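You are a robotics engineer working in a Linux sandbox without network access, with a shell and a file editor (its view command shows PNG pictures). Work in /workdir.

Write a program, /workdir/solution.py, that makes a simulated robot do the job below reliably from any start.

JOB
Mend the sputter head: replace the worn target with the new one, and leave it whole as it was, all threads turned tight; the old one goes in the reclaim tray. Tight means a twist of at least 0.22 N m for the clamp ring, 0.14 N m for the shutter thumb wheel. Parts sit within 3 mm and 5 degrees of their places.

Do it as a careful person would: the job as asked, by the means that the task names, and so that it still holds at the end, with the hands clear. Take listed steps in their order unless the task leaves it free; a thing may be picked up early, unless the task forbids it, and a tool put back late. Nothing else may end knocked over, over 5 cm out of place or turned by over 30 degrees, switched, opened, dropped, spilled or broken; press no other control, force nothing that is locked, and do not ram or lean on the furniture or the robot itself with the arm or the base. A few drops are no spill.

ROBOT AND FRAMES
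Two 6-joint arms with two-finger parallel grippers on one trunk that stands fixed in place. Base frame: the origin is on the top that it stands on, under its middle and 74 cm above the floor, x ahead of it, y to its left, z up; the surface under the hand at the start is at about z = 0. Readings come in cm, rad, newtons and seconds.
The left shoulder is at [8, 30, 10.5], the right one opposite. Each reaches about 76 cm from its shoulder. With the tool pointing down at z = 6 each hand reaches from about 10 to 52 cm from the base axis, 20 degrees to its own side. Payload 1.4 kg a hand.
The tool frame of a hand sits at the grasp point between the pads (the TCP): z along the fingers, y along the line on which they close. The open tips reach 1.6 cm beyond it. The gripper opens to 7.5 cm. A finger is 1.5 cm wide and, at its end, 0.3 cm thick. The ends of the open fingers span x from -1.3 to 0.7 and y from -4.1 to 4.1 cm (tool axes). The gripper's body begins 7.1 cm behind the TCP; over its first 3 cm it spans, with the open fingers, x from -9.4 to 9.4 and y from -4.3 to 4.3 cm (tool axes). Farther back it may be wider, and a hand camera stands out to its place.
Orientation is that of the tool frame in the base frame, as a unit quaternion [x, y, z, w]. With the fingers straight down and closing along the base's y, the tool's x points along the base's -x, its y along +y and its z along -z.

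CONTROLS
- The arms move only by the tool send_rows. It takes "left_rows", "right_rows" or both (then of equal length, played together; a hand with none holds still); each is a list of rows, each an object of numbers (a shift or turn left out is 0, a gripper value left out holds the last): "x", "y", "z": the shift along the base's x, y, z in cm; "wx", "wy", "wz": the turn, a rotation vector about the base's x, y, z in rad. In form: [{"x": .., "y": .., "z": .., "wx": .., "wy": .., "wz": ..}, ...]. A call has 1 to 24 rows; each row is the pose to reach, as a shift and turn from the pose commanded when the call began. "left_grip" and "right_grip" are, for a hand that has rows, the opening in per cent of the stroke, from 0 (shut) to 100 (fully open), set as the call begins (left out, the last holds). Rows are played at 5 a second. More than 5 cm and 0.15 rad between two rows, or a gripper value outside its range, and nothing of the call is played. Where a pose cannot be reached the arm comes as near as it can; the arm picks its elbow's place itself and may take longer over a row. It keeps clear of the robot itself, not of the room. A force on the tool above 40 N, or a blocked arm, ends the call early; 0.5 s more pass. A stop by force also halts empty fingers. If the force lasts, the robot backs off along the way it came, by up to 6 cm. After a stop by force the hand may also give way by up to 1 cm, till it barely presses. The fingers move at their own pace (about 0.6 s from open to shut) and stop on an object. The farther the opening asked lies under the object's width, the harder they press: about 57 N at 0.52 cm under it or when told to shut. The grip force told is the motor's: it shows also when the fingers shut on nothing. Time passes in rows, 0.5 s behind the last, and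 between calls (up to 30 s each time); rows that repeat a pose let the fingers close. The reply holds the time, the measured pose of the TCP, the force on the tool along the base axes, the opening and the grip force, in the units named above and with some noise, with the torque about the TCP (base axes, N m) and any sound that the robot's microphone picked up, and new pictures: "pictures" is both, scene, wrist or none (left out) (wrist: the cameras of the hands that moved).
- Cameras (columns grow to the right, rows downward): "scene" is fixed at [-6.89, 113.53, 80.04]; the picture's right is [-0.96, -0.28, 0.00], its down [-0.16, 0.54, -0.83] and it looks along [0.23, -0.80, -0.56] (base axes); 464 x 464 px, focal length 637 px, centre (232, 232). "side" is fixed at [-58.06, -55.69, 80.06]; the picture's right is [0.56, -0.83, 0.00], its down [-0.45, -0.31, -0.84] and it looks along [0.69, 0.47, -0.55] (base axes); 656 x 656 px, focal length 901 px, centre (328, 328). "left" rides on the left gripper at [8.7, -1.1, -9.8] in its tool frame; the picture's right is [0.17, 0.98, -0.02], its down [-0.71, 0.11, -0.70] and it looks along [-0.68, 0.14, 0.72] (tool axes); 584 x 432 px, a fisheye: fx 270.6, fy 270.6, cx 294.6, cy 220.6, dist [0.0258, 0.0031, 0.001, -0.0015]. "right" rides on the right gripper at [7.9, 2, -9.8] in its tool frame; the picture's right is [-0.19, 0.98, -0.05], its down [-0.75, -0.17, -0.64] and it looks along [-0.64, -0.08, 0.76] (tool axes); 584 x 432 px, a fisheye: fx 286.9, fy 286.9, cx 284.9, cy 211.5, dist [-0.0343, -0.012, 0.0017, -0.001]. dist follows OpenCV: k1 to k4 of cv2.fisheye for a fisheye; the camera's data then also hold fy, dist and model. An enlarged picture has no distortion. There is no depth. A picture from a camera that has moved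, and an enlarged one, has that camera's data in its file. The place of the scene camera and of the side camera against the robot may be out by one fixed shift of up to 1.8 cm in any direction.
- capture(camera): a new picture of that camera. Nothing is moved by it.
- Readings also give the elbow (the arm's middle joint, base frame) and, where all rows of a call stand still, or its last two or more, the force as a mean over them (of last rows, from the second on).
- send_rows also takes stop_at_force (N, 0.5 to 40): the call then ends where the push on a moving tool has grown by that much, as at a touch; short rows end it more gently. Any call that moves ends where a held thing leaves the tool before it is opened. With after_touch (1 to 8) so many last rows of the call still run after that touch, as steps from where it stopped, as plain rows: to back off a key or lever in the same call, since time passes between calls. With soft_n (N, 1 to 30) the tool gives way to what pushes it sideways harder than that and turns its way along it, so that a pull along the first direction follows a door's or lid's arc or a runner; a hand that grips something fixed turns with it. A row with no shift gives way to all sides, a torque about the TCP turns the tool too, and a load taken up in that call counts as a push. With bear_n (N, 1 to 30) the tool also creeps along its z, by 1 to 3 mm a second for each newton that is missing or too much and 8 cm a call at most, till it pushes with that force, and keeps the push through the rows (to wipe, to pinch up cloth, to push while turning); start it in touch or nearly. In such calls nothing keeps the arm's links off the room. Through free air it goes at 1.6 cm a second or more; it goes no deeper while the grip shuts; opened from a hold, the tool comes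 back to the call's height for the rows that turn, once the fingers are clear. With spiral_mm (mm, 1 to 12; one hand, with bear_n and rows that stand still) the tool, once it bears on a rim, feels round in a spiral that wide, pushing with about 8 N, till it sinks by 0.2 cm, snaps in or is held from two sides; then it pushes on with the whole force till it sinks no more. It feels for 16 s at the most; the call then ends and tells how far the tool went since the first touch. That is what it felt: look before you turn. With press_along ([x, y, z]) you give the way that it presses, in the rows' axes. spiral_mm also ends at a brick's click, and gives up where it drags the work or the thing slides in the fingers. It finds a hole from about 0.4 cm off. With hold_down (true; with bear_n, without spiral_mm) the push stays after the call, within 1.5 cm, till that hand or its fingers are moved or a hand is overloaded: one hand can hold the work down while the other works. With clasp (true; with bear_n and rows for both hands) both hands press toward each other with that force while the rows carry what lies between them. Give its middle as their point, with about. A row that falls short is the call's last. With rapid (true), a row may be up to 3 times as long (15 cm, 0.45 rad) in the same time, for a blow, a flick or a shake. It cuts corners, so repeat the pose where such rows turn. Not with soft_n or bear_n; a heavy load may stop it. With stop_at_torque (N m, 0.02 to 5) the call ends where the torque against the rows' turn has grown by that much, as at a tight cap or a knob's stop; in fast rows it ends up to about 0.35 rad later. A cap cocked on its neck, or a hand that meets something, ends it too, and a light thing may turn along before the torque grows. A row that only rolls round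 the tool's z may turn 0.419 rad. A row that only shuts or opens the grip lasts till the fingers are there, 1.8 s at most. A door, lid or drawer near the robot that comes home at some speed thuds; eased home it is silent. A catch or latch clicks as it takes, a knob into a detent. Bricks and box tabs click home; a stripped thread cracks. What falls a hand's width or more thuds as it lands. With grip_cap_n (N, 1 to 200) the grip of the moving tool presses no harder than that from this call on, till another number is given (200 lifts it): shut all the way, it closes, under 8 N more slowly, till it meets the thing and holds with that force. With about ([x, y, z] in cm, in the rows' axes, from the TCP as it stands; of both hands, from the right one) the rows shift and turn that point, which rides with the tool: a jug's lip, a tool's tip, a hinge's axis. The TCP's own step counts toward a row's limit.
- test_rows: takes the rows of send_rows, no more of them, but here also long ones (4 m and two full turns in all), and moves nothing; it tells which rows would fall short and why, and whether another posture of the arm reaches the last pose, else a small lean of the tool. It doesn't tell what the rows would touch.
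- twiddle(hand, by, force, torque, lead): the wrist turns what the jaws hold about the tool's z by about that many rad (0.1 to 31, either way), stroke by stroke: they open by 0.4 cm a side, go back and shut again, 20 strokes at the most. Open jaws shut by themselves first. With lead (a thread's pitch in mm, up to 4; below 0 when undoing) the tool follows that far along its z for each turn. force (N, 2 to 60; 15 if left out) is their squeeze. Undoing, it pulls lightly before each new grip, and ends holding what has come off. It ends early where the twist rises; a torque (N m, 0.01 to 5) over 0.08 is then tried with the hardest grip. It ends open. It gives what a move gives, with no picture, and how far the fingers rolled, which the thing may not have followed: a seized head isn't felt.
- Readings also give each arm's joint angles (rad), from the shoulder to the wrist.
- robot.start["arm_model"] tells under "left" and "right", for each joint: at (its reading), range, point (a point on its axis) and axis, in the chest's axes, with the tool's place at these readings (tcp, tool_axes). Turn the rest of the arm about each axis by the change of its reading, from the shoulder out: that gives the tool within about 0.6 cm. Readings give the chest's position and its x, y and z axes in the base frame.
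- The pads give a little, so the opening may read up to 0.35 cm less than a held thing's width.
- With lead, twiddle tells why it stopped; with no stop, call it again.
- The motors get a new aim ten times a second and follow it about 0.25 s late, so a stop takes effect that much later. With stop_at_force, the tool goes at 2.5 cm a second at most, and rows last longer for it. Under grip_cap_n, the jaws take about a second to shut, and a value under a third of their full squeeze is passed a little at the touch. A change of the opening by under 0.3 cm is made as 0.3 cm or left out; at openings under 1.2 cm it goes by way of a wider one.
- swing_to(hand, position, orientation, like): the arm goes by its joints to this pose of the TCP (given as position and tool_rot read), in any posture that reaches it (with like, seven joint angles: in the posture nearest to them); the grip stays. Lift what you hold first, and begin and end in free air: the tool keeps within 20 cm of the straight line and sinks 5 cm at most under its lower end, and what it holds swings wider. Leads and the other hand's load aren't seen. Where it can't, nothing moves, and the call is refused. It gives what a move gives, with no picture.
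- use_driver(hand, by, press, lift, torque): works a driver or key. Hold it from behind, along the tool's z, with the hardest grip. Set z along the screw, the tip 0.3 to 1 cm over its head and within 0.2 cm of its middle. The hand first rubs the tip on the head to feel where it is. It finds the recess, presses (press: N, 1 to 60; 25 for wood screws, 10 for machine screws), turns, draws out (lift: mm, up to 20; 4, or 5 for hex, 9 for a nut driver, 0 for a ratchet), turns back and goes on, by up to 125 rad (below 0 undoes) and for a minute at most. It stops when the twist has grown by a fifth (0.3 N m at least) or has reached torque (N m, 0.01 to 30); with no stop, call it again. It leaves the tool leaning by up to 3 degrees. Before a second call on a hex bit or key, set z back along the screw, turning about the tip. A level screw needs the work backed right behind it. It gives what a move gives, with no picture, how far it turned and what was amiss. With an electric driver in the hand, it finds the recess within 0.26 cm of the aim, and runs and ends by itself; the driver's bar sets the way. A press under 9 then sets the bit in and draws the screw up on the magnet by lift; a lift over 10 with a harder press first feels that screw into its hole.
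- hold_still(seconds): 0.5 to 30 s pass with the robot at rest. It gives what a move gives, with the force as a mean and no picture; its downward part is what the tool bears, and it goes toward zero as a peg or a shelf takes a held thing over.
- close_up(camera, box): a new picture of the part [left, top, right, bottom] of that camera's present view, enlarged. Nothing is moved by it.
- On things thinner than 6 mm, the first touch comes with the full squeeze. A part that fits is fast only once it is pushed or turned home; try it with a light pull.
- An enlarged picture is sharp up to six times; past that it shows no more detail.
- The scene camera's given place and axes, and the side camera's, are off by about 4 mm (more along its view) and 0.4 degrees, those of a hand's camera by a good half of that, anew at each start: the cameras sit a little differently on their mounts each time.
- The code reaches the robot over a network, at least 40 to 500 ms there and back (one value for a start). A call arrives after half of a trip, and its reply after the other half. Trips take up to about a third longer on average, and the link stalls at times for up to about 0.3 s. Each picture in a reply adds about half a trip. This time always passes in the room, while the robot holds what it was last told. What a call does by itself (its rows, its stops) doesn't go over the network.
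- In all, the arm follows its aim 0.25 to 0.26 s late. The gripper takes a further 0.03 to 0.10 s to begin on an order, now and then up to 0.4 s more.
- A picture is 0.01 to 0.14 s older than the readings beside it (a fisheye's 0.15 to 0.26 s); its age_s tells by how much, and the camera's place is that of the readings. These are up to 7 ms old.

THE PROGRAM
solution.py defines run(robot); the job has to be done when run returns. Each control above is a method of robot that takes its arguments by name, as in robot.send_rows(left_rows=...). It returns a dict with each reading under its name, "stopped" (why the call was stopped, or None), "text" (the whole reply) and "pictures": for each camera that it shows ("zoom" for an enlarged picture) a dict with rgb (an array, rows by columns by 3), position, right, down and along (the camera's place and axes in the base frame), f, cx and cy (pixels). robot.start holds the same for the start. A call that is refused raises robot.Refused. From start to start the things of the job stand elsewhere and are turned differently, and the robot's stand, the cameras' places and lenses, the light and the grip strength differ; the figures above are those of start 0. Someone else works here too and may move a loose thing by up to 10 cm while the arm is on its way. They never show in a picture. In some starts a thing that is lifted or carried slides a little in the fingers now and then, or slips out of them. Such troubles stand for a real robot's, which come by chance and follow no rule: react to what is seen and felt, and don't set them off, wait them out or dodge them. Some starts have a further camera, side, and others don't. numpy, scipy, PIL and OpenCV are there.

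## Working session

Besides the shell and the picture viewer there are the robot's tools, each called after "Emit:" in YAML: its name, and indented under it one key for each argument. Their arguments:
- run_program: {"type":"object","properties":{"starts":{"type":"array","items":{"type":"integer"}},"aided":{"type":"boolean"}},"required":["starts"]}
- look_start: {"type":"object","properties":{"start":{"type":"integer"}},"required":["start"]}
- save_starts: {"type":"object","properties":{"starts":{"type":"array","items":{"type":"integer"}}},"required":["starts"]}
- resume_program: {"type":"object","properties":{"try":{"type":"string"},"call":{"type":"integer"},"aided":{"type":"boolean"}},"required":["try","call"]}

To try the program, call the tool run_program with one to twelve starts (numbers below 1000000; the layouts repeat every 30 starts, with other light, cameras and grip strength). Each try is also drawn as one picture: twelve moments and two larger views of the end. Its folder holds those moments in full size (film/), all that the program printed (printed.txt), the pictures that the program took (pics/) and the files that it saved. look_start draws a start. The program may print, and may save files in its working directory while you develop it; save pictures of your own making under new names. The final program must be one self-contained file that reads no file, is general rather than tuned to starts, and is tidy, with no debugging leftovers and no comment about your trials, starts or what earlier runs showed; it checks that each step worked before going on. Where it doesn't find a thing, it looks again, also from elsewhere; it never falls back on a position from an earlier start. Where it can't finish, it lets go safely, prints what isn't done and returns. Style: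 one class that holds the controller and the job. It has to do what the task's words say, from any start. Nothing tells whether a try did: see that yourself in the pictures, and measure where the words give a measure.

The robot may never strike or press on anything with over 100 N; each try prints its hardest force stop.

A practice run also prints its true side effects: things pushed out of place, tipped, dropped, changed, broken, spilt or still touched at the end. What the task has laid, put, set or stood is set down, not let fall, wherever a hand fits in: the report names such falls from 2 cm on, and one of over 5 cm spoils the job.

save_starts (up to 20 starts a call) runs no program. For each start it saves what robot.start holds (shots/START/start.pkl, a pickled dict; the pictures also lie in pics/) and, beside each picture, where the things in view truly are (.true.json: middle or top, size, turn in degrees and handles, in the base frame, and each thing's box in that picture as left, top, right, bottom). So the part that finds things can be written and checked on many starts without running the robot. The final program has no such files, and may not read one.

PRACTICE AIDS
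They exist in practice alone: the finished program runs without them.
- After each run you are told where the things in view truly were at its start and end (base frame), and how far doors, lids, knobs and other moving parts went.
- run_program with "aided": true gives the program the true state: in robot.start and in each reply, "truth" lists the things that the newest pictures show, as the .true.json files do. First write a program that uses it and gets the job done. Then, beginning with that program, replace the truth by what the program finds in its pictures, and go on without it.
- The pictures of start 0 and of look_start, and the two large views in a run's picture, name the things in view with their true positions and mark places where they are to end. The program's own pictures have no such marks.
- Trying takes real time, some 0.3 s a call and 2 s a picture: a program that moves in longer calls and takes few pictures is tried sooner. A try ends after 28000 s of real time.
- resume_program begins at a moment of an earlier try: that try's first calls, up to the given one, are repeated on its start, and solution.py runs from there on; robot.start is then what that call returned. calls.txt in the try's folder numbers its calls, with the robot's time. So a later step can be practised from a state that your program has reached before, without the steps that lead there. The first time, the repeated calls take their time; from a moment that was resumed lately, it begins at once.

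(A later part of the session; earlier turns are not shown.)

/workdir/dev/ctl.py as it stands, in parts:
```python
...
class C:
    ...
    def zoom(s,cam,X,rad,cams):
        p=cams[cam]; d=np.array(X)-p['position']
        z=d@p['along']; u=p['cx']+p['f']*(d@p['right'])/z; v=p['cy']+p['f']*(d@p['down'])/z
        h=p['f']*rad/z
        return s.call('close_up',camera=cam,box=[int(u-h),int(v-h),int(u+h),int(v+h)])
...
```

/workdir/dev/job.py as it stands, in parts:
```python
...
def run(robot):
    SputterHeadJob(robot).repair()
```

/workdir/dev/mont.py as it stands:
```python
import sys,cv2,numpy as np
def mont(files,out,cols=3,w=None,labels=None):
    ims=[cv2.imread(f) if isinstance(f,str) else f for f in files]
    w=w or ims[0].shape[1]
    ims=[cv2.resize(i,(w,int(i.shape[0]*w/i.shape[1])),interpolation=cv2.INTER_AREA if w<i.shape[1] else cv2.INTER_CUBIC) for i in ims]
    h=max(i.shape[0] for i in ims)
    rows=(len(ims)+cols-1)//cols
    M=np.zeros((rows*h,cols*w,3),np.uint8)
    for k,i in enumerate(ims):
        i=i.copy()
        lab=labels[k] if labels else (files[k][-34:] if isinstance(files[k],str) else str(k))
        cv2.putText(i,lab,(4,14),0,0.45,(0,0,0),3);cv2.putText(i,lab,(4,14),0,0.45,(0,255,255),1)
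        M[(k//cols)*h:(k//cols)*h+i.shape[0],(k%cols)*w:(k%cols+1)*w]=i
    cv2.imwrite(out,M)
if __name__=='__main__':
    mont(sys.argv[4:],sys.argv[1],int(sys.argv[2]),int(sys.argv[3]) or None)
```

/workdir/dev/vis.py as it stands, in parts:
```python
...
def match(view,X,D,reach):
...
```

View /workdir/v/a.jpg

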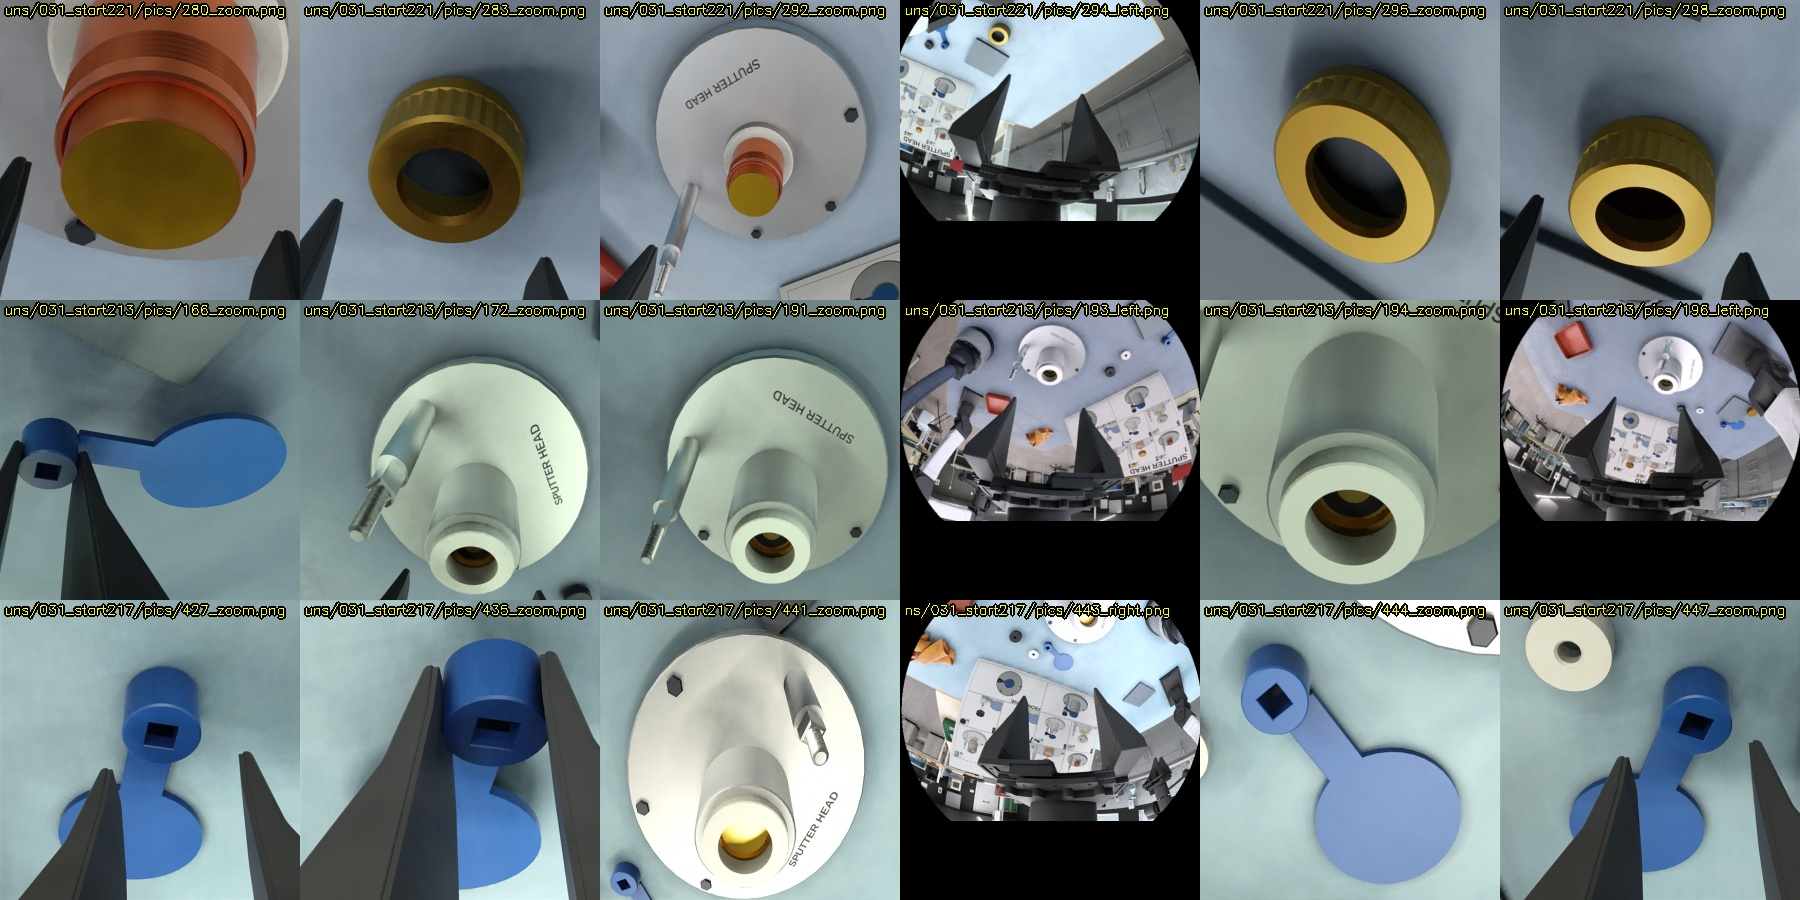

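Emit:
run_program:
  starts: [222,223,224,225,226,227,228,229,230,231,232,233]

```text
start 222: the program ran to its end; ended at 773 s after 519 calls; force stops 0; side effects: none; picture: runs/032_start222/film.png
truly, at the start (base frame, cm): head flange middle [22.7, 11.3, 5.1], turned -45.0 degrees; new target middle [28.2, 45.4, 0.7], turned -120.0 degrees; aperture ring middle [22.7, 11.3, 6.1], turned -45.0 degrees; shutter middle [24.2, 9.8, 7.9], turned -45.0 degrees; friction collar middle [26.8, 7.3, 9.2], turned -45.0 degrees; cathode shield middle [22.7, 11.3, 3.3], turned -45.0 degrees; shutter thumb wheel middle [26.8, 7.2, 10.3], turned -45.0 degrees; spu scrap top [17.8, -12.9, -0.4], turned -115.0 degrees; leaflet middle [48.8, 24.9, 12.2], turned -102.0 degrees; orange duster middle [38.4, -20.9, 1.4], its own corners [[37.5, -18.9, -0.6], [36.8, -29.8, -0.5], [33.6, -14.5, 0.4], [41.5, -10.9, -0.6]], 18% lying open; spares board middle [30.0, 46.4, -0.3], turned -113.0 degrees; reclaim tray middle [17.8, -12.9, 0.4], turned -115.0 degrees; code reader book-in key middle [79.2, 19.3, 2.2], slid to -0.0 (shut 0.0, open 0.3); jar lid middle [71.8, -2.0, 7.3], turned 62.0 degrees; sample jar middle [71.8, -2.0, 3.5], turned 62.0 degrees
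truly, at the end (base frame, cm): head flange middle [22.7, 11.3, 5.1], turned -45.0 degrees; new target middle [22.7, 11.3, 4.3], turned 150.0 degrees; aperture ring middle [22.7, 11.3, 6.1], turned -53.0 degrees; shutter middle [24.2, 9.8, 7.9], turned -46.0 degrees; friction collar middle [26.7, 7.1, 9.2], turned -44.0 degrees; cathode shield middle [22.7, 11.3, 3.3], turned -50.0 degrees; shutter thumb wheel middle [26.7, 7.2, 10.3], turned 176.0 degrees; worn target middle [17.8, -13.0, 0.2], turned -76.0 degrees; spu scrap top [17.8, -12.9, -0.4], turned -115.0 degrees; spares board middle [30.0, 46.4, -0.3], turned -113.0 degrees; orange duster middle [38.4, -20.9, 1.4], its own corners [[37.5, -18.9, -0.6], [36.8, -29.8, -0.5], [33.6, -14.5, 0.4], [41.5, -10.9, -0.6]], 18% lying open; leaflet middle [48.8, 24.9, 12.2], turned -102.0 degrees; reclaim tray middle [17.8, -12.9, 0.4], turned -115.0 degrees
truly, parts that move: code reader book-in key slides from 0 (shut) to 3 (open) mm: -0 at the start, -0 to -0 on the way, -0 at the end
The head is whole and tight with its new target; the old one is in the tray.

start 223: the program ran to its end; ended at 1039 s after 663 calls; force stops 0; side effects: none; picture: runs/032_start223/film.png
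truly, at the start (base frame, cm): head flange middle [14.8, 0.5, 5.9], turned -166.0 degrees; new target middle [21.6, 32.5, 1.3], turned 92.0 degrees; aperture ring middle [14.8, 0.5, 6.9], turned -166.0 degrees; shutter middle [12.7, 0.0, 8.8], turned -166.0 degrees; friction collar middle [9.2, -0.9, 10.1], turned -166.0 degrees; cathode shield middle [14.8, 0.5, 4.0], turned -166.0 degrees; shutter thumb wheel middle [9.1, -0.9, 11.2], turned -166.0 degrees; spu scrap top [21.5, -18.2, 0.3], turned -94.0 degrees; orange duster middle [44.0, -29.2, 2.1], its own corners [[42.8, -27.3, 0.1], [43.7, -38.2, 0.2], [38.3, -23.5, 1.1], [45.6, -18.7, 0.0]], 18% lying open; spares board middle [24.6, 34.8, 0.3], turned -120.0 degrees; reclaim tray middle [21.5, -18.2, 1.1], turned -94.0 degrees; leaflet middle [46.6, 4.3, 12.8], turned -103.0 degrees; code reader book-in key middle [78.6, 16.5, 2.9], slid to -0.0 (shut 0.0, open 0.3); jar lid middle [72.6, -2.3, 8.3], turned -2.0 degrees; sample jar middle [72.6, -2.3, 4.3], turned -2.0 degrees
truly, at the end (base frame, cm): head flange middle [14.8, 0.5, 5.9], turned -166.0 degrees; new target middle [14.9, 0.5, 5.1], turned -32.0 degrees; aperture ring middle [14.8, 0.5, 6.9], turned -37.0 degrees; shutter middle [12.7, 0.0, 8.8], turned -167.0 degrees; friction collar middle [9.1, -0.9, 10.0], turned -165.0 degrees; cathode shield middle [14.8, 0.5, 4.0], turned -38.0 degrees; shutter thumb wheel middle [9.1, -0.9, 11.2], turned 170.0 degrees; worn target middle [21.5, -17.6, 0.9], turned -162.0 degrees; spu scrap top [21.5, -18.2, 0.3], turned -94.0 degrees; spares board middle [24.6, 34.8, 0.3], turned -120.0 degrees; reclaim tray middle [21.5, -18.2, 1.1], turned -94.0 degrees; orange duster middle [44.0, -29.2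, 2.1], its own corners [[42.8, -27.3, 0.1], [43.7, -38.2, 0.2], [38.3, -23.5, 1.1], [45.6, -18.7, 0.0]], 18% lying open; leaflet middle [46.6, 4.3, 12.8], turned -103.0 degrees
truly, parts that move: code reader book-in key slides from 0 (shut) to 3 (open) mm: -0 at the start, -0 to -0 on the way, -0 at the end
The head is whole and tight with its new target; the old one is in the tray.

start 224: the program ran to its end; ended at 800 s after 551 calls; force stops 0; side effects: none; picture: runs/032_start224/film.png
truly, at the start (base frame, cm): head flange middle [36.6, -25.9, 5.2], turned -78.0 degrees; new target middle [12.9, -9.4, 0.5], turned 124.0 degrees; aperture ring middle [36.6, -25.9, 6.2], turned -78.0 degrees; shutter middle [37.1, -28.1, 8.1], turned -78.0 degrees; friction collar middle [37.8, -31.7, 9.4], turned -78.0 degrees; cathode shield middle [36.6, -25.9, 3.3], turned -78.0 degrees; shutter thumb wheel middle [37.8, -31.8, 10.6], turned -78.0 degrees; spu scrap top [58.9, -32.9, -0.5], turned -1.0 degrees; code reader book-in key middle [58.1, 31.0, 2.0], slid to -0.0 (shut 0.0, open 0.3); reclaim tray middle [58.9, -32.9, 0.3], turned -1.0 degrees; code reader book-out key middle [62.3, 37.7, 2.0], slid to -0.0 (shut 0.0, open 0.3); code reader cord middle [34.8, 58.0, 6.1]; leaflet middle [38.4, 1.1, 11.9], turned -26.0 degrees; jar lid middle [74.8, 17.0, 7.2], turned 88.0 degrees; sample jar middle [74.8, 17.0, 3.3], turned 88.0 degrees; spares board middle [11.5, -4.7, -0.5], turned -5.0 degrees
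truly, at the end (base frame, cm): head flange middle [36.6, -25.9, 5.2], turned -78.0 degrees; new target middle [36.6, -25.9, 4.4], turned 10.0 degrees; aperture ring middle [36.6, -25.9, 6.2], turned -84.0 degrees; shutter middle [37.1, -28.1, 8.1], turned -80.0 degrees; friction collar middle [37.7, -31.8, 9.4], turned -86.0 degrees; cathode shield middle [36.6, -25.9, 3.3], turned -84.0 degrees; shutter thumb wheel middle [37.8, -31.8, 10.6], turned -156.0 degrees; worn target middle [58.8, -32.8, 0.1], turned -93.0 degrees; spu scrap top [58.9, -32.9, -0.5], turned -1.0 degrees; code reader cord middle [34.8, 58.0, 6.1]; code reader book-in key middle [58.1, 31.0, 2.0], slid to -0.0 (shut 0.0, open 0.3); spares board middle [11.5, -4.7, -0.5], turned -5.0 degrees; reclaim tray middle [58.9, -32.9, 0.3], turned -1.0 degrees; leaflet middle [38.4, 1.1, 11.9], turned -26.0 degrees; code reader book-out key middle [62.3, 37.7, 2.0], slid to -0.0 (shut 0.0, open 0.3)
truly, parts that move: code reader book-in key slides from 0 (shut) to 3 (open) mm: -0 at the start, -0 to -0 on the way, -0 at the end; code reader book-out key slides from 0 (shut) to 3 (open) mm: -0 at the start, -0 to -0 on the way, -0 at the end
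The head is whole and tight with its new target; the old one is in the tray.

start 225: the program ran to its end; ended at 944 s after 559 calls; force stops 0; side effects: none; picture: runs/032_start225/film.png
truly, at the start (base frame, cm): head flange middle [21.4, -4.0, 6.2], turned -162.0 degrees; new target middle [14.7, 18.9, 0.5], turned 83.0 degrees; aperture ring middle [21.4, -4.0, 7.3], turned -162.0 degrees; shutter middle [19.1, -4.7, 9.2], turned -162.0 degrees; friction collar middle [15.4, -5.9, 10.6], turned -162.0 degrees; cathode shield middle [21.4, -4.0, 4.2], turned -162.0 degrees; shutter thumb wheel middle [15.4, -5.9, 11.8], turned -162.0 degrees; spu scrap top [36.2, -27.9, 0.2], turned -46.0 degrees; reclaim tray middle [36.2, -27.9, 1.0], turned -46.0 degrees; orange duster middle [55.0, -39.7, 1.9], its own corners [[53.4, -38.1, -0.1], [56.9, -48.5, 0.1], [48.1, -35.6, 1.0], [54.0, -29.2, -0.1]], 18% lying open; spares board middle [21.4, 23.9, 0.2], turned -31.0 degrees; leaflet middle [52.7, -4.0, 12.1], turned -79.0 degrees; standards board middle [22.8, 29.9, -20.3], turned -77.0 degrees; code reader cord middle [79.9, 48.7, 6.8]
truly, at the end (base frame, cm): head flange middle [21.4, -4.0, 6.2], turned -162.0 degrees; new target middle [21.4, -4.0, 5.3], turned 22.0 degrees; aperture ring middle [21.4, -4.0, 7.3], turned -98.0 degrees; shutter middle [19.1, -4.8, 9.3], turned -163.0 degrees; friction collar middle [15.4, -5.9, 10.6], turned -161.0 degrees; cathode shield middle [21.4, -4.0, 4.2], turned -97.0 degrees; shutter thumb wheel middle [15.4, -5.9, 11.8], turned -52.0 degrees; worn target middle [36.2, -28.0, 0.8], turned 151.0 degrees; spu scrap top [36.2, -27.9, 0.2], turned -46.0 degrees; reclaim tray middle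 [36.2, -27.9, 1.0], turned -46.0 degrees; spares board middle [21.4, 23.9, 0.2], turned -31.0 degrees; orange duster middle [55.0, -39.7, 1.9], its own corners [[53.4, -38.1, -0.1], [56.9, -48.5, 0.1], [48.1, -35.6, 1.0], [54.0, -29.2, -0.1]], 18% lying open; standards board middle [22.8, 29.9, -20.3], turned -77.0 degrees; leaflet middle [52.7, -4.0, 12.1], turned -79.0 degrees
The head is whole and tight with its new target; the old one is in the tray.

start 226: the program ran to its end; ended at 833 s after 509 calls; force stops 0; side effects: none; picture: runs/032_start226/film.png
truly, at the start (base frame, cm): head flange middle [30.3, 16.8, 5.7], turned -70.0 degrees; new target middle [29.9, 40.3, 0.7], turned -152.0 degrees; aperture ring middle [30.3, 16.8, 6.8], turned -70.0 degrees; shutter middle [31.1, 14.6, 8.8], turned -70.0 degrees; friction collar middle [32.4, 11.0, 10.1], turned -70.0 degrees; cathode shield middle [30.3, 16.8, 3.7], turned -70.0 degrees; shutter thumb wheel middle [32.4, 10.9, 11.3], turned -70.0 degrees; spu scrap top [26.2, -12.1, -0.3], turned -69.0 degrees; orange duster middle [39.9, -30.1, 1.4], its own corners [[39.0, -28.0, -0.5], [38.3, -38.9, -0.4], [35.0, -23.6, 0.5], [43.0, -20.0, -0.6]], 18% lying open; spares board middle [28.7, 36.8, -0.3], turned -96.0 degrees; leaflet middle [50.6, 7.4, 11.7], turned -101.0 degrees; reclaim tray middle [26.2, -12.1, 0.6], turned -69.0 degrees; jar lid middle [77.6, -10.5, 8.1], turned 20.0 degrees
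truly, at the end (base frame, cm): head flange middle [30.3, 16.8, 5.7], turned -71.0 degrees; new target middle [30.3, 16.9, 4.8], turned -171.0 degrees; aperture ring middle [30.3, 16.8, 6.8], turned -71.0 degrees; shutter middle [31.1, 14.6, 8.8], turned -72.0 degrees; friction collar middle [32.3, 10.9, 10.1], turned -18.0 degrees; cathode shield middle [30.3, 16.8, 3.7], turned -71.0 degrees; shutter thumb wheel middle [32.4, 10.9, 11.3], turned -42.0 degrees; worn target middle [26.2, -12.2, 0.4], turned -136.0 degrees; spu scrap top [26.2, -12.1, -0.3], turned -69.0 degrees; spares board middle [28.7, 36.8, -0.3], turned -96.0 degrees; orange duster middle [39.9, -30.1, 1.4], its own corners [[39.0, -28.0, -0.5], [38.3, -38.9, -0.4], [35.0, -23.6, 0.5], [43.0, -20.0, -0.6]], 18% lying open; reclaim tray middle [26.2, -12.1, 0.6], turned -69.0 degrees; leaflet middle [50.6, 7.4, 11.7], turned -101.0 degrees
Setback: the friction collar isn't where it was.
The head is whole and tight with its new target; the old one is in the tray.

start 227: the program ran to its end; ended at 847 s after 522 calls; force stops 0; side effects: none; picture: runs/032_start227/film.png
truly, at the start (base frame, cm): head flange middle [14.9, -10.4, 5.9], turned -95.0 degrees; new target middle [26.7, 15.1, 0.0], turned 62.0 degrees; aperture ring middle [14.9, -10.4, 6.9], turned -95.0 degrees; shutter middle [14.7, -12.8, 8.9], turned -95.0 degrees; friction collar middle [14.3, -16.7, 10.3], turned -95.0 degrees; cathode shield middle [14.9, -10.4, 3.8], turned -95.0 degrees; shutter thumb wheel middle [14.3, -16.8, 11.5], turned -95.0 degrees; spu scrap top [26.0, -41.7, -0.3], turned -69.0 degrees; leaflet middle [48.5, -16.6, 12.3], turned -93.0 degrees; reclaim tray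 middle [26.0, -41.7, 0.6], turned -69.0 degrees; spares board middle [18.2, 15.9, -0.3], turned -124.0 degrees; orange duster middle [44.6, -51.3, 1.5], its own corners [[43.4, -49.4, -0.5], [44.6, -60.3, -0.4], [38.7, -45.8, 0.5], [46.0, -40.8, -0.6]], 18% lying open; jar lid middle [74.1, -22.0, 8.0], turned 48.0 degrees; sample jar middle [74.1, -22.0, 3.9], turned 48.0 degrees; code reader book-in key middle [77.8, -4.5, 2.3], slid to -0.0 (shut 0.0, open 0.3)
truly, at the end (base frame, cm): head flange middle [14.9, -10.4, 5.9], turned -95.0 degrees; new target middle [14.9, -10.5, 5.0], turned 7.0 degrees; aperture ring middle [14.8, -10.4, 6.9], turned -97.0 degrees; shutter middle [14.7, -12.8, 8.9], turned -96.0 degrees; friction collar middle [14.2, -16.8, 10.3], turned -80.0 degrees; cathode shield middle [14.9, -10.4, 3.8], turned -97.0 degrees; shutter thumb wheel middle [14.3, -16.8, 11.5], turned 146.0 degrees; worn target middle [25.9, -41.7, 0.4], turned 170.0 degrees; spu scrap top [26.0, -41.7, -0.3], turned -69.0 degrees; reclaim tray middle [26.0, -41.7, 0.6], turned -69.0 degrees; spares board middle [18.2, 15.9, -0.3], turned -124.0 degrees; orange duster middle [44.6, -51.3, 1.5], its own corners [[43.4, -49.4, -0.5], [44.6, -60.3, -0.4], [38.7, -45.8, 0.5], [46.0, -40.8, -0.6]], 18% lying open; leaflet middle [48.5, -16.6, 12.3], turned -93.0 degrees
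truly, parts that move: code reader book-in key slides from 0 (shut) to 3 (open) mm: -0 at the start, -0 to -0 on the way, -0 at the end
The head is whole and tight with its new target; the old one is in the tray.

start 228: the program ran to its end; ended at 996 s after 507 calls; force stops 0; side effects: none; picture: runs/032_start228/film.png
truly, at the start (base frame, cm): head flange middle [37.5, -27.2, 6.4], turned 4.0 degrees; new target middle [12.1, -11.3, 0.4], turned 160.0 degrees; aperture ring middle [37.5, -27.2, 7.5], turned 4.0 degrees; shutter middle [40.0, -27.1, 9.6], turned 4.0 degrees; friction collar middle [43.9, -26.8, 11.0], turned 5.0 degrees; cathode shield middle [37.5, -27.2, 4.3], turned 4.0 degrees; shutter thumb wheel middle [44.0, -26.7, 12.2], turned 4.0 degrees; spu scrap top [53.2, -36.5, 0.2], turned -23.0 degrees; reclaim tray middle [53.2, -36.5, 1.0], turned -23.0 degrees; code reader book-in key middle [60.8, 28.9, 2.7], slid to -0.0 (shut 0.0, open 0.3); code reader cord middle [38.3, 56.7, 6.8]; code reader book-out key middle [65.2, 35.6, 2.7], slid to -0.0 (shut 0.0, open 0.3); leaflet middle [48.9, 1.4, 12.1], turned -30.0 degrees; spares board middle [14.4, -4.0, 0.2], turned 143.0 degrees; fitted case middle [18.3, 23.9, -20.4], turned -40.0 degrees; orange duster middle [80.6, -24.9, 1.9], its own corners [[78.4, -24.8, -0.1], [88.1, -30.0, 0.0], [72.8, -26.6, 0.9], [72.8, -17.8, -0.1]], 18% lying open
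truly, at the end (base frame, cm): head flange middle [37.5, -27.2, 6.4], turned 4.0 degrees; new target middle [37.5, -27.2, 5.5], turned 104.0 degrees; aperture ring middle [37.5, -27.2, 7.5], turned 5.0 degrees; shutter middle [39.9, -27.0, 9.6], turned 4.0 degrees; friction collar middle [44.0, -26.8, 11.0], turned 2.0 degrees; cathode shield middle [37.5, -27.2, 4.3], turned 5.0 degrees; shutter thumb wheel middle [44.0, -26.8, 12.2], turned 96.0 degrees; worn target middle [52.9, -36.6, 0.8], turned -10.0 degrees; spu scrap top [53.2, -36.5, 0.2], turned -23.0 degrees; reclaim tray middle [53.2, -36.5, 1.0], turned -23.0 degrees; spares board middle [14.4, -4.0, 0.2], turned 143.0 degrees; fitted case middle [18.3, 23.9, -20.4], turned -40.0 degrees; code reader book-in key middle [60.8, 28.9, 2.7], slid to -0.0 (shut 0.0, open 0.3); leaflet middle [48.9, 1.4, 12.1], turned -30.0 degrees
truly, parts that move: code reader book-in key slides from 0 (shut) to 3 (open) mm: -0 at the start, -0 to -0 on the way, -0 at the end; code reader book-out key slides from 0 (shut) to 3 (open) mm: -0 at the start, -0 to -0 on the way, -0 at the end
The head is whole and tight with its new target; the old one is in the tray.

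start 229: the program ran to its end; ended at 859 s after 564 calls; force stops 0; side effects: none; picture: runs/032_start229/film.png
truly, at the start (base frame, cm): head flange middle [22.0, 12.5, 6.4], turned -80.0 degrees; new target middle [16.0, 42.0, 1.1], turned 145.0 degrees; aperture ring middle [22.0, 12.5, 7.5], turned -80.0 degrees; shutter middle [22.5, 10.1, 9.6], turned -80.0 degrees; friction collar middle [23.3, 6.0, 11.1], turned -79.0 degrees; cathode shield middle [22.0, 12.5, 4.2], turned -80.0 degrees; shutter thumb wheel middle [23.3, 6.0, 12.3], turned -80.0 degrees; spu scrap top [28.2, -11.7, -0.1], turned -110.0 degrees; leaflet middle [48.6, 22.1, 12.5], turned -81.0 degrees; orange duster middle [47.2, -22.5, 1.7], its own corners [[45.8, -20.8, -0.3], [47.9, -31.5, -0.2], [40.9, -17.5, 0.7], [47.7, -12.0, -0.4]], 18% lying open; reclaim tray middle [28.2, -11.7, 0.7], turned -110.0 degrees; spares board middle [20.9, 38.3, 0.0], turned -81.0 degrees; jar lid middle [69.6, 10.5, 8.7], turned -23.0 degrees; sample jar middle [69.6, 10.5, 4.4], turned -23.0 degrees; code reader book-in key middle [76.4, 26.8, 2.5], slid to -0.0 (shut 0.0, open 0.3)
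truly, at the end (base frame, cm): head flange middle [22.0, 12.5, 6.4], turned -80.0 degrees; aperture ring middle [22.1, 12.6, 7.5], turned -81.0 degrees; shutter middle [22.5, 10.1, 9.6], turned -80.0 degrees; friction collar middle [23.2, 6.0, 11.1], turned -84.0 degrees; clamp ring middle [22.0, 12.5, 5.3], turned -145.0 degrees; cathode shield middle [22.0, 12.5, 4.2], turned -79.0 degrees; shutter thumb wheel middle [23.3, 6.0, 12.3], turned 104.0 degrees; worn target middle [28.1, -11.6, 0.6], turned -72.0 degrees; spu scrap top [28.2, -11.7, -0.1], turned -110.0 degrees; spares board middle [20.9, 38.3, 0.0], turned -81.0 degrees; reclaim tray middle [28.2, -11.7, 0.7], turned -110.0 degrees; leaflet middle [48.6, 22.1, 12.5], turned -81.0 degrees; orange duster middle [47.2, -22.5, 1.7], its own corners [[45.8, -20.8, -0.3], [47.9, -31.5, -0.2], [40.9, -17.5, 0.7], [47.7, -12.0, -0.4]], 18% lying open
truly, parts that move: code reader book-in key slides from 0 (shut) to 3 (open) mm: -0 at the start, -0 to -0 on the way, -0 at the end
The head is whole and tight with its new target; the old one is in the tray.

start 230: the program ran to its end; ended at 766 s after 500 calls; force stops 0; side effects: none; picture: runs/032_start230/film.png
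truly, at the start (base frame, cm): head flange middle [26.0, 11.0, 5.4], turned -100.0 degrees; new target middle [32.9, 39.3, 0.8], turned 75.0 degrees; aperture ring middle [26.0, 11.0, 6.4], turned -100.0 degrees; shutter middle [25.7, 8.8, 8.2], turned -100.0 degrees; friction collar middle [25.0, 5.3, 9.5], turned -100.0 degrees; cathode shield middle [26.0, 11.0, 3.5], turned -100.0 degrees; shutter thumb wheel middle [25.0, 5.2, 10.6], turned -100.0 degrees; spu scrap top [23.2, -9.0, -0.2], turned -92.0 degrees; orange duster middle [38.7, -23.4, 1.5], its own corners [[37.9, -21.3, -0.5], [36.8, -32.2, -0.3], [34.1, -16.8, 0.5], [42.1, -13.4, -0.5]], 18% lying open; spares board middle [32.8, 42.8, -0.2], turned -95.0 degrees; leaflet middle [47.6, 7.7, 11.9], turned -101.0 degrees; reclaim tray middle [23.2, -9.0, 0.6], turned -92.0 degrees; jar lid middle [68.9, -9.9, 8.3], turned 35.0 degrees; sample jar middle [68.9, -9.9, 4.0], turned 35.0 degrees; code reader book-in key middle [80.7, 15.6, 2.3], slid to -0.0 (shut 0.0, open 0.3)
truly, at the end (base frame, cm): head flange middle [26.0, 11.0, 5.4], turned -100.0 degrees; new target middle [26.0, 11.1, 4.6], turned 31.0 degrees; aperture ring middle [26.0, 11.0, 6.4], turned -91.0 degrees; shutter middle [25.7, 8.8, 8.2], turned -101.0 degrees; friction collar middle [25.0, 5.2, 9.5], turned -104.0 degrees; cathode shield middle [26.0, 11.0, 3.5], turned -91.0 degrees; shutter thumb wheel middle [25.0, 5.2, 10.6], turned -53.0 degrees; worn target middle [23.0, -8.7, 0.4], turned -145.0 degrees; spu scrap top [23.2, -9.0, -0.2], turned -92.0 degrees; spares board middle [32.8, 42.8, -0.2], turned -95.0 degrees; orange duster middle [38.7, -23.4, 1.5], its own corners [[37.9, -21.3, -0.5], [36.8, -32.2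, -0.3], [34.1, -16.8, 0.5], [42.1, -13.4, -0.5]], 18% lying open; reclaim tray middle [23.2, -9.0, 0.6], turned -92.0 degrees; leaflet middle [47.6, 7.7, 11.9], turned -101.0 degrees
truly, parts that move: code reader book-in key slides from 0 (shut) to 3 (open) mm: -0 at the start, -0 to -0 on the way, -0 at the end
The head is whole and tight with its new target; the old one is in the tray.

start 231: the program ran to its end; ended at 797 s after 514 calls; force stops 0; side effects: none; picture: runs/032_start231/film.png
truly, at the start (base frame, cm): head flange middle [22.9, 12.0, 6.2], turned -37.0 degrees; new target middle [11.4, 41.6, 0.7], turned -160.0 degrees; aperture ring middle [22.9, 12.0, 7.3], turned -37.0 degrees; shutter middle [24.9, 10.6, 9.4], turned -37.0 degrees; friction collar middle [28.1, 8.2, 10.8], turned -37.0 degrees; cathode shield middle [22.9, 12.0, 4.1], turned -37.0 degrees; shutter thumb wheel middle [28.1, 8.1, 12.0], turned -37.0 degrees; spu scrap top [31.4, -5.3, 0.0], turned -109.0 degrees; leaflet middle [43.5, 23.9, 12.4], turned -80.0 degrees; orange duster middle [49.7, -20.2, 1.7], its own corners [[48.2, -18.6, -0.3], [51.2, -29.1, -0.1], [43.0, -15.8, 0.8], [49.3, -9.7, -0.3]], 18% lying open; spares board middle [17.9, 43.7, 0.0], turned -94.0 degrees; reclaim tray middle [31.4, -5.3, 0.8], turned -109.0 degrees; jar lid middle [70.7, 12.1, 8.7], turned 1.0 degrees
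truly, at the end (base frame, cm): head flange middle [22.9, 12.0, 6.2], turned -37.0 degrees; new target middle [22.9, 12.0, 5.3], turned 73.0 degrees; aperture ring middle [22.9, 12.0, 7.3], turned -36.0 degrees; shutter middle [24.9, 10.6, 9.4], turned -37.0 degrees; friction collar middle [28.1, 8.1, 10.8], turned -40.0 degrees; cathode shield middle [22.9, 12.0, 4.1], turned -36.0 degrees; shutter thumb wheel middle [28.1, 8.1, 12.0], turned 126.0 degrees; worn target middle [31.4, -5.2, 0.7], turned -45.0 degrees; spu scrap top [31.4, -5.3, 0.0], turned -109.0 degrees; spares board middle [17.9, 43.7, 0.0], turned -94.0 degrees; leaflet middle [43.5, 23.9, 12.4], turned -80.0 degrees; orange duster middle [49.7, -20.2, 1.7], its own corners [[48.2, -18.6, -0.3], [51.2, -29.1, -0.1], [43.0, -15.8, 0.8], [49.3, -9.7, -0.3]], 18% lying open; reclaim tray middle [31.4, -5.3, 0.8], turned -109.0 degrees
The head is whole and tight with its new target; the old one is in the tray.

start 232: the program ran to its end; ended at 813 s after 534 calls; force stops 0; side effects: none; picture: runs/032_start232/film.png
truly, at the start (base frame, cm): head flange middle [23.2, 1.3, 5.6], turned -9.0 degrees; new target middle [29.0, 26.0, 0.7], turned 29.0 degrees; aperture ring middle [23.2, 1.3, 6.7], turned -9.0 degrees; shutter middle [25.5, 0.9, 8.6], turned -9.0 degrees; friction collar middle [29.3, 0.3, 10.0], turned -9.0 degrees; cathode shield middle [23.2, 1.3, 3.6], turned -9.0 degrees; shutter thumb wheel middle [29.3, 0.3, 11.1], turned -9.0 degrees; spu scrap top [28.7, -26.8, -0.3], turned -117.0 degrees; orange duster middle [45.5, -36.9, 1.4], its own corners [[44.2, -35.0, -0.6], [45.6, -45.9, -0.4], [39.5, -31.5, 0.5], [46.7, -26.4, -0.6]], 18%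 lying open; spares board middle [23.6, 26.9, -0.3], turned -67.0 degrees; reclaim tray middle [28.7, -26.8, 0.5], turned -117.0 degrees; leaflet middle [43.2, 4.7, 11.6], turned -86.0 degrees; jar lid middle [71.7, -6.7, 8.6], turned 34.0 degrees; sample jar middle [71.7, -6.7, 4.2], turned 34.0 degrees
truly, at the end (base frame, cm): head flange middle [23.2, 1.3, 5.6], turned -9.0 degrees; new target middle [23.2, 1.3, 4.8], turned -100.0 degrees; aperture ring middle [23.2, 1.3, 6.7], turned -10.0 degrees; shutter middle [25.5, 1.0, 8.6], turned -10.0 degrees; friction collar middle [29.3, 0.3, 10.0], turned -15.0 degrees; cathode shield middle [23.2, 1.3, 3.6], turned -10.0 degrees; shutter thumb wheel middle [29.3, 0.3, 11.1], turned 28.0 degrees; worn target middle [28.8, -27.0, 0.4], turned -65.0 degrees; spu scrap top [28.7, -26.8, -0.3], turned -117.0 degrees; spares board middle [23.6, 26.9, -0.3], turned -67.0 degrees; reclaim tray middle [28.7, -26.8, 0.5], turned -117.0 degrees; orange duster middle [45.5, -36.9, 1.4], its own corners [[44.2, -35.0, -0.6], [45.6, -45.9, -0.4], [39.5, -31.5, 0.5], [46.7, -26.4, -0.6]], 18% lying open; leaflet middle [43.2, 4.7, 11.6], turned -86.0 degrees
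The head is whole and tight with its new target; the old one is in the tray.

start 233: the program ran to its end; ended at 745 s after 505 calls; force stops 0; side effects: none; picture: runs/032_start233/film.png
truly, at the start (base frame, cm): head flange middle [17.9, 10.3, 6.2], turned -98.0 degrees; new target middle [23.8, 34.2, 1.2], turned -69.0 degrees; aperture ring middle [17.9, 10.3, 7.3], turned -98.0 degrees; shutter middle [17.6, 7.9, 9.3], turned -98.0 degrees; friction collar middle [17.0, 4.0, 10.7], turned -98.0 degrees; cathode shield middle [17.9, 10.3, 4.2], turned -98.0 degrees; shutter thumb wheel middle [17.0, 3.9, 11.9], turned -98.0 degrees; spu scrap top [27.5, -16.3, 0.1], turned -107.0 degrees; orange duster middle [38.9, -35.6, 1.8], its own corners [[37.9, -33.6, -0.2], [37.6, -44.5, 0.0], [33.7, -29.4, 0.9], [41.6, -25.4, -0.2]], 18% lying open; reclaim tray middle [27.5, -16.3, 0.9], turned -107.0 degrees; spares board middle [20.3, 33.0, 0.1], turned -114.0 degrees; leaflet middle [48.1, -2.6, 12.1], turned -96.0 degrees; jar lid middle [66.3, -19.8, 8.1], turned 38.0 degrees; sample jar middle [66.3, -19.8, 4.1], turned 38.0 degrees
truly, at the end (base frame, cm): head flange middle [17.9, 10.3, 6.2], turned -98.0 degrees; new target middle [17.9, 10.3, 5.3], turned 162.0 degrees; aperture ring middle [17.9, 10.3, 7.3], turned -99.0 degrees; shutter middle [17.6, 7.9, 9.3], turned -99.0 degrees; friction collar middle [16.9, 4.0, 10.7], turned -106.0 degrees; clamp ring middle [17.9, 10.3, 5.2], turned 134.0 degrees; cathode shield middle [17.9, 10.3, 4.2], turned -99.0 degrees; shutter thumb wheel middle [17.0, 4.0, 11.9], turned 126.0 degrees; worn target middle [27.1, -15.9, 0.8], turned -119.0 degrees; spu scrap top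 [27.5, -16.3, 0.1], turned -107.0 degrees; spares board middle [20.3, 33.0, 0.1], turned -114.0 degrees; orange duster middle [38.9, -35.6, 1.8], its own corners [[37.9, -33.6, -0.2], [37.6, -44.5, 0.0], [33.7, -29.4, 0.9], [41.6, -25.4, -0.2]], 18% lying open; reclaim tray middle [27.5, -16.3, 0.9], turned -107.0 degrees; leaflet middle [48.1, -2.6, 12.1], turned -96.0 degrees
The head is whole and tight with its new target; the old one is in the tray.
```

```bash
cd /workdir && python3 - <<'EOF'
import glob,re,numpy as np
out={'clamp ring':[],'thumb wheel':[]}
for d in sorted(glob.glob('runs/02[67]_*')):
    T={}
    for l in open(d+'/calls.log'):
        m=re.match(r'#(\d+) .* T=\[([^\]]*)\]',l)
        if m: T[int(m[1])]=float(m[2].split(',')[2])
    free={k:[] for k in out}
    for l in open(d+'/log.txt'):
        m=re.match(r'#(\d+) t=\S+ twist (clamp ring|thumb wheel) (True|False) (\d+)',l)
        if m:
            n,k=int(m[1]),int(m[4]);t=[T[i] for i in range(n-k+1,n+1) if i in T]
            if m[3]=='True': out[m[2]].append((round(max(t),2),round(float(np.mean(free[m[2]])),2),round(max(free[m[2]]),2)))
            elif k<=4: free[m[2]]+=t
for k,v in out.items():
    v=np.array(v);print(k,len(v),'peak reading min/median/max',v[:,0].min(),np.median(v[:,0]),v[:,0].max(),'| free-running mean',v[:,1].mean().round(2),'max',v[:,2].max(),'| least (peak - own free max)',(v[:,0]-v[:,2]).min().round(2))
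EOF
python3 - <<'EOF'
import glob,os,subprocess,cv2,numpy as np
files=[]
for d in ('031_start211','032_start229'):
    P=sorted(glob.glob(f'/workdir/runs/{d}/pics/*zoom.png'))
    n=len(P);files+=[P[int(n*f)] for f in (0.44,0.5,0.56,0.66,0.74)]+[P[-1]]
os.remove('/workdir/v/a.jpg')
subprocess.run(['python3','/workdir/dev/mont.py','/workdir/v/a.jpg','6','260']+files)
EOF
```

```text
clamp ring 23 peak reading min/median/max 0.5 0.65 1.05 | free-running mean 0.07 max 0.18 | least (peak - own free max) 0.33
thumb wheel 23 peak reading min/median/max 0.43 0.65 0.85 | free-running mean 0.07 max 0.15 | least (peak - own free max) 0.29
```

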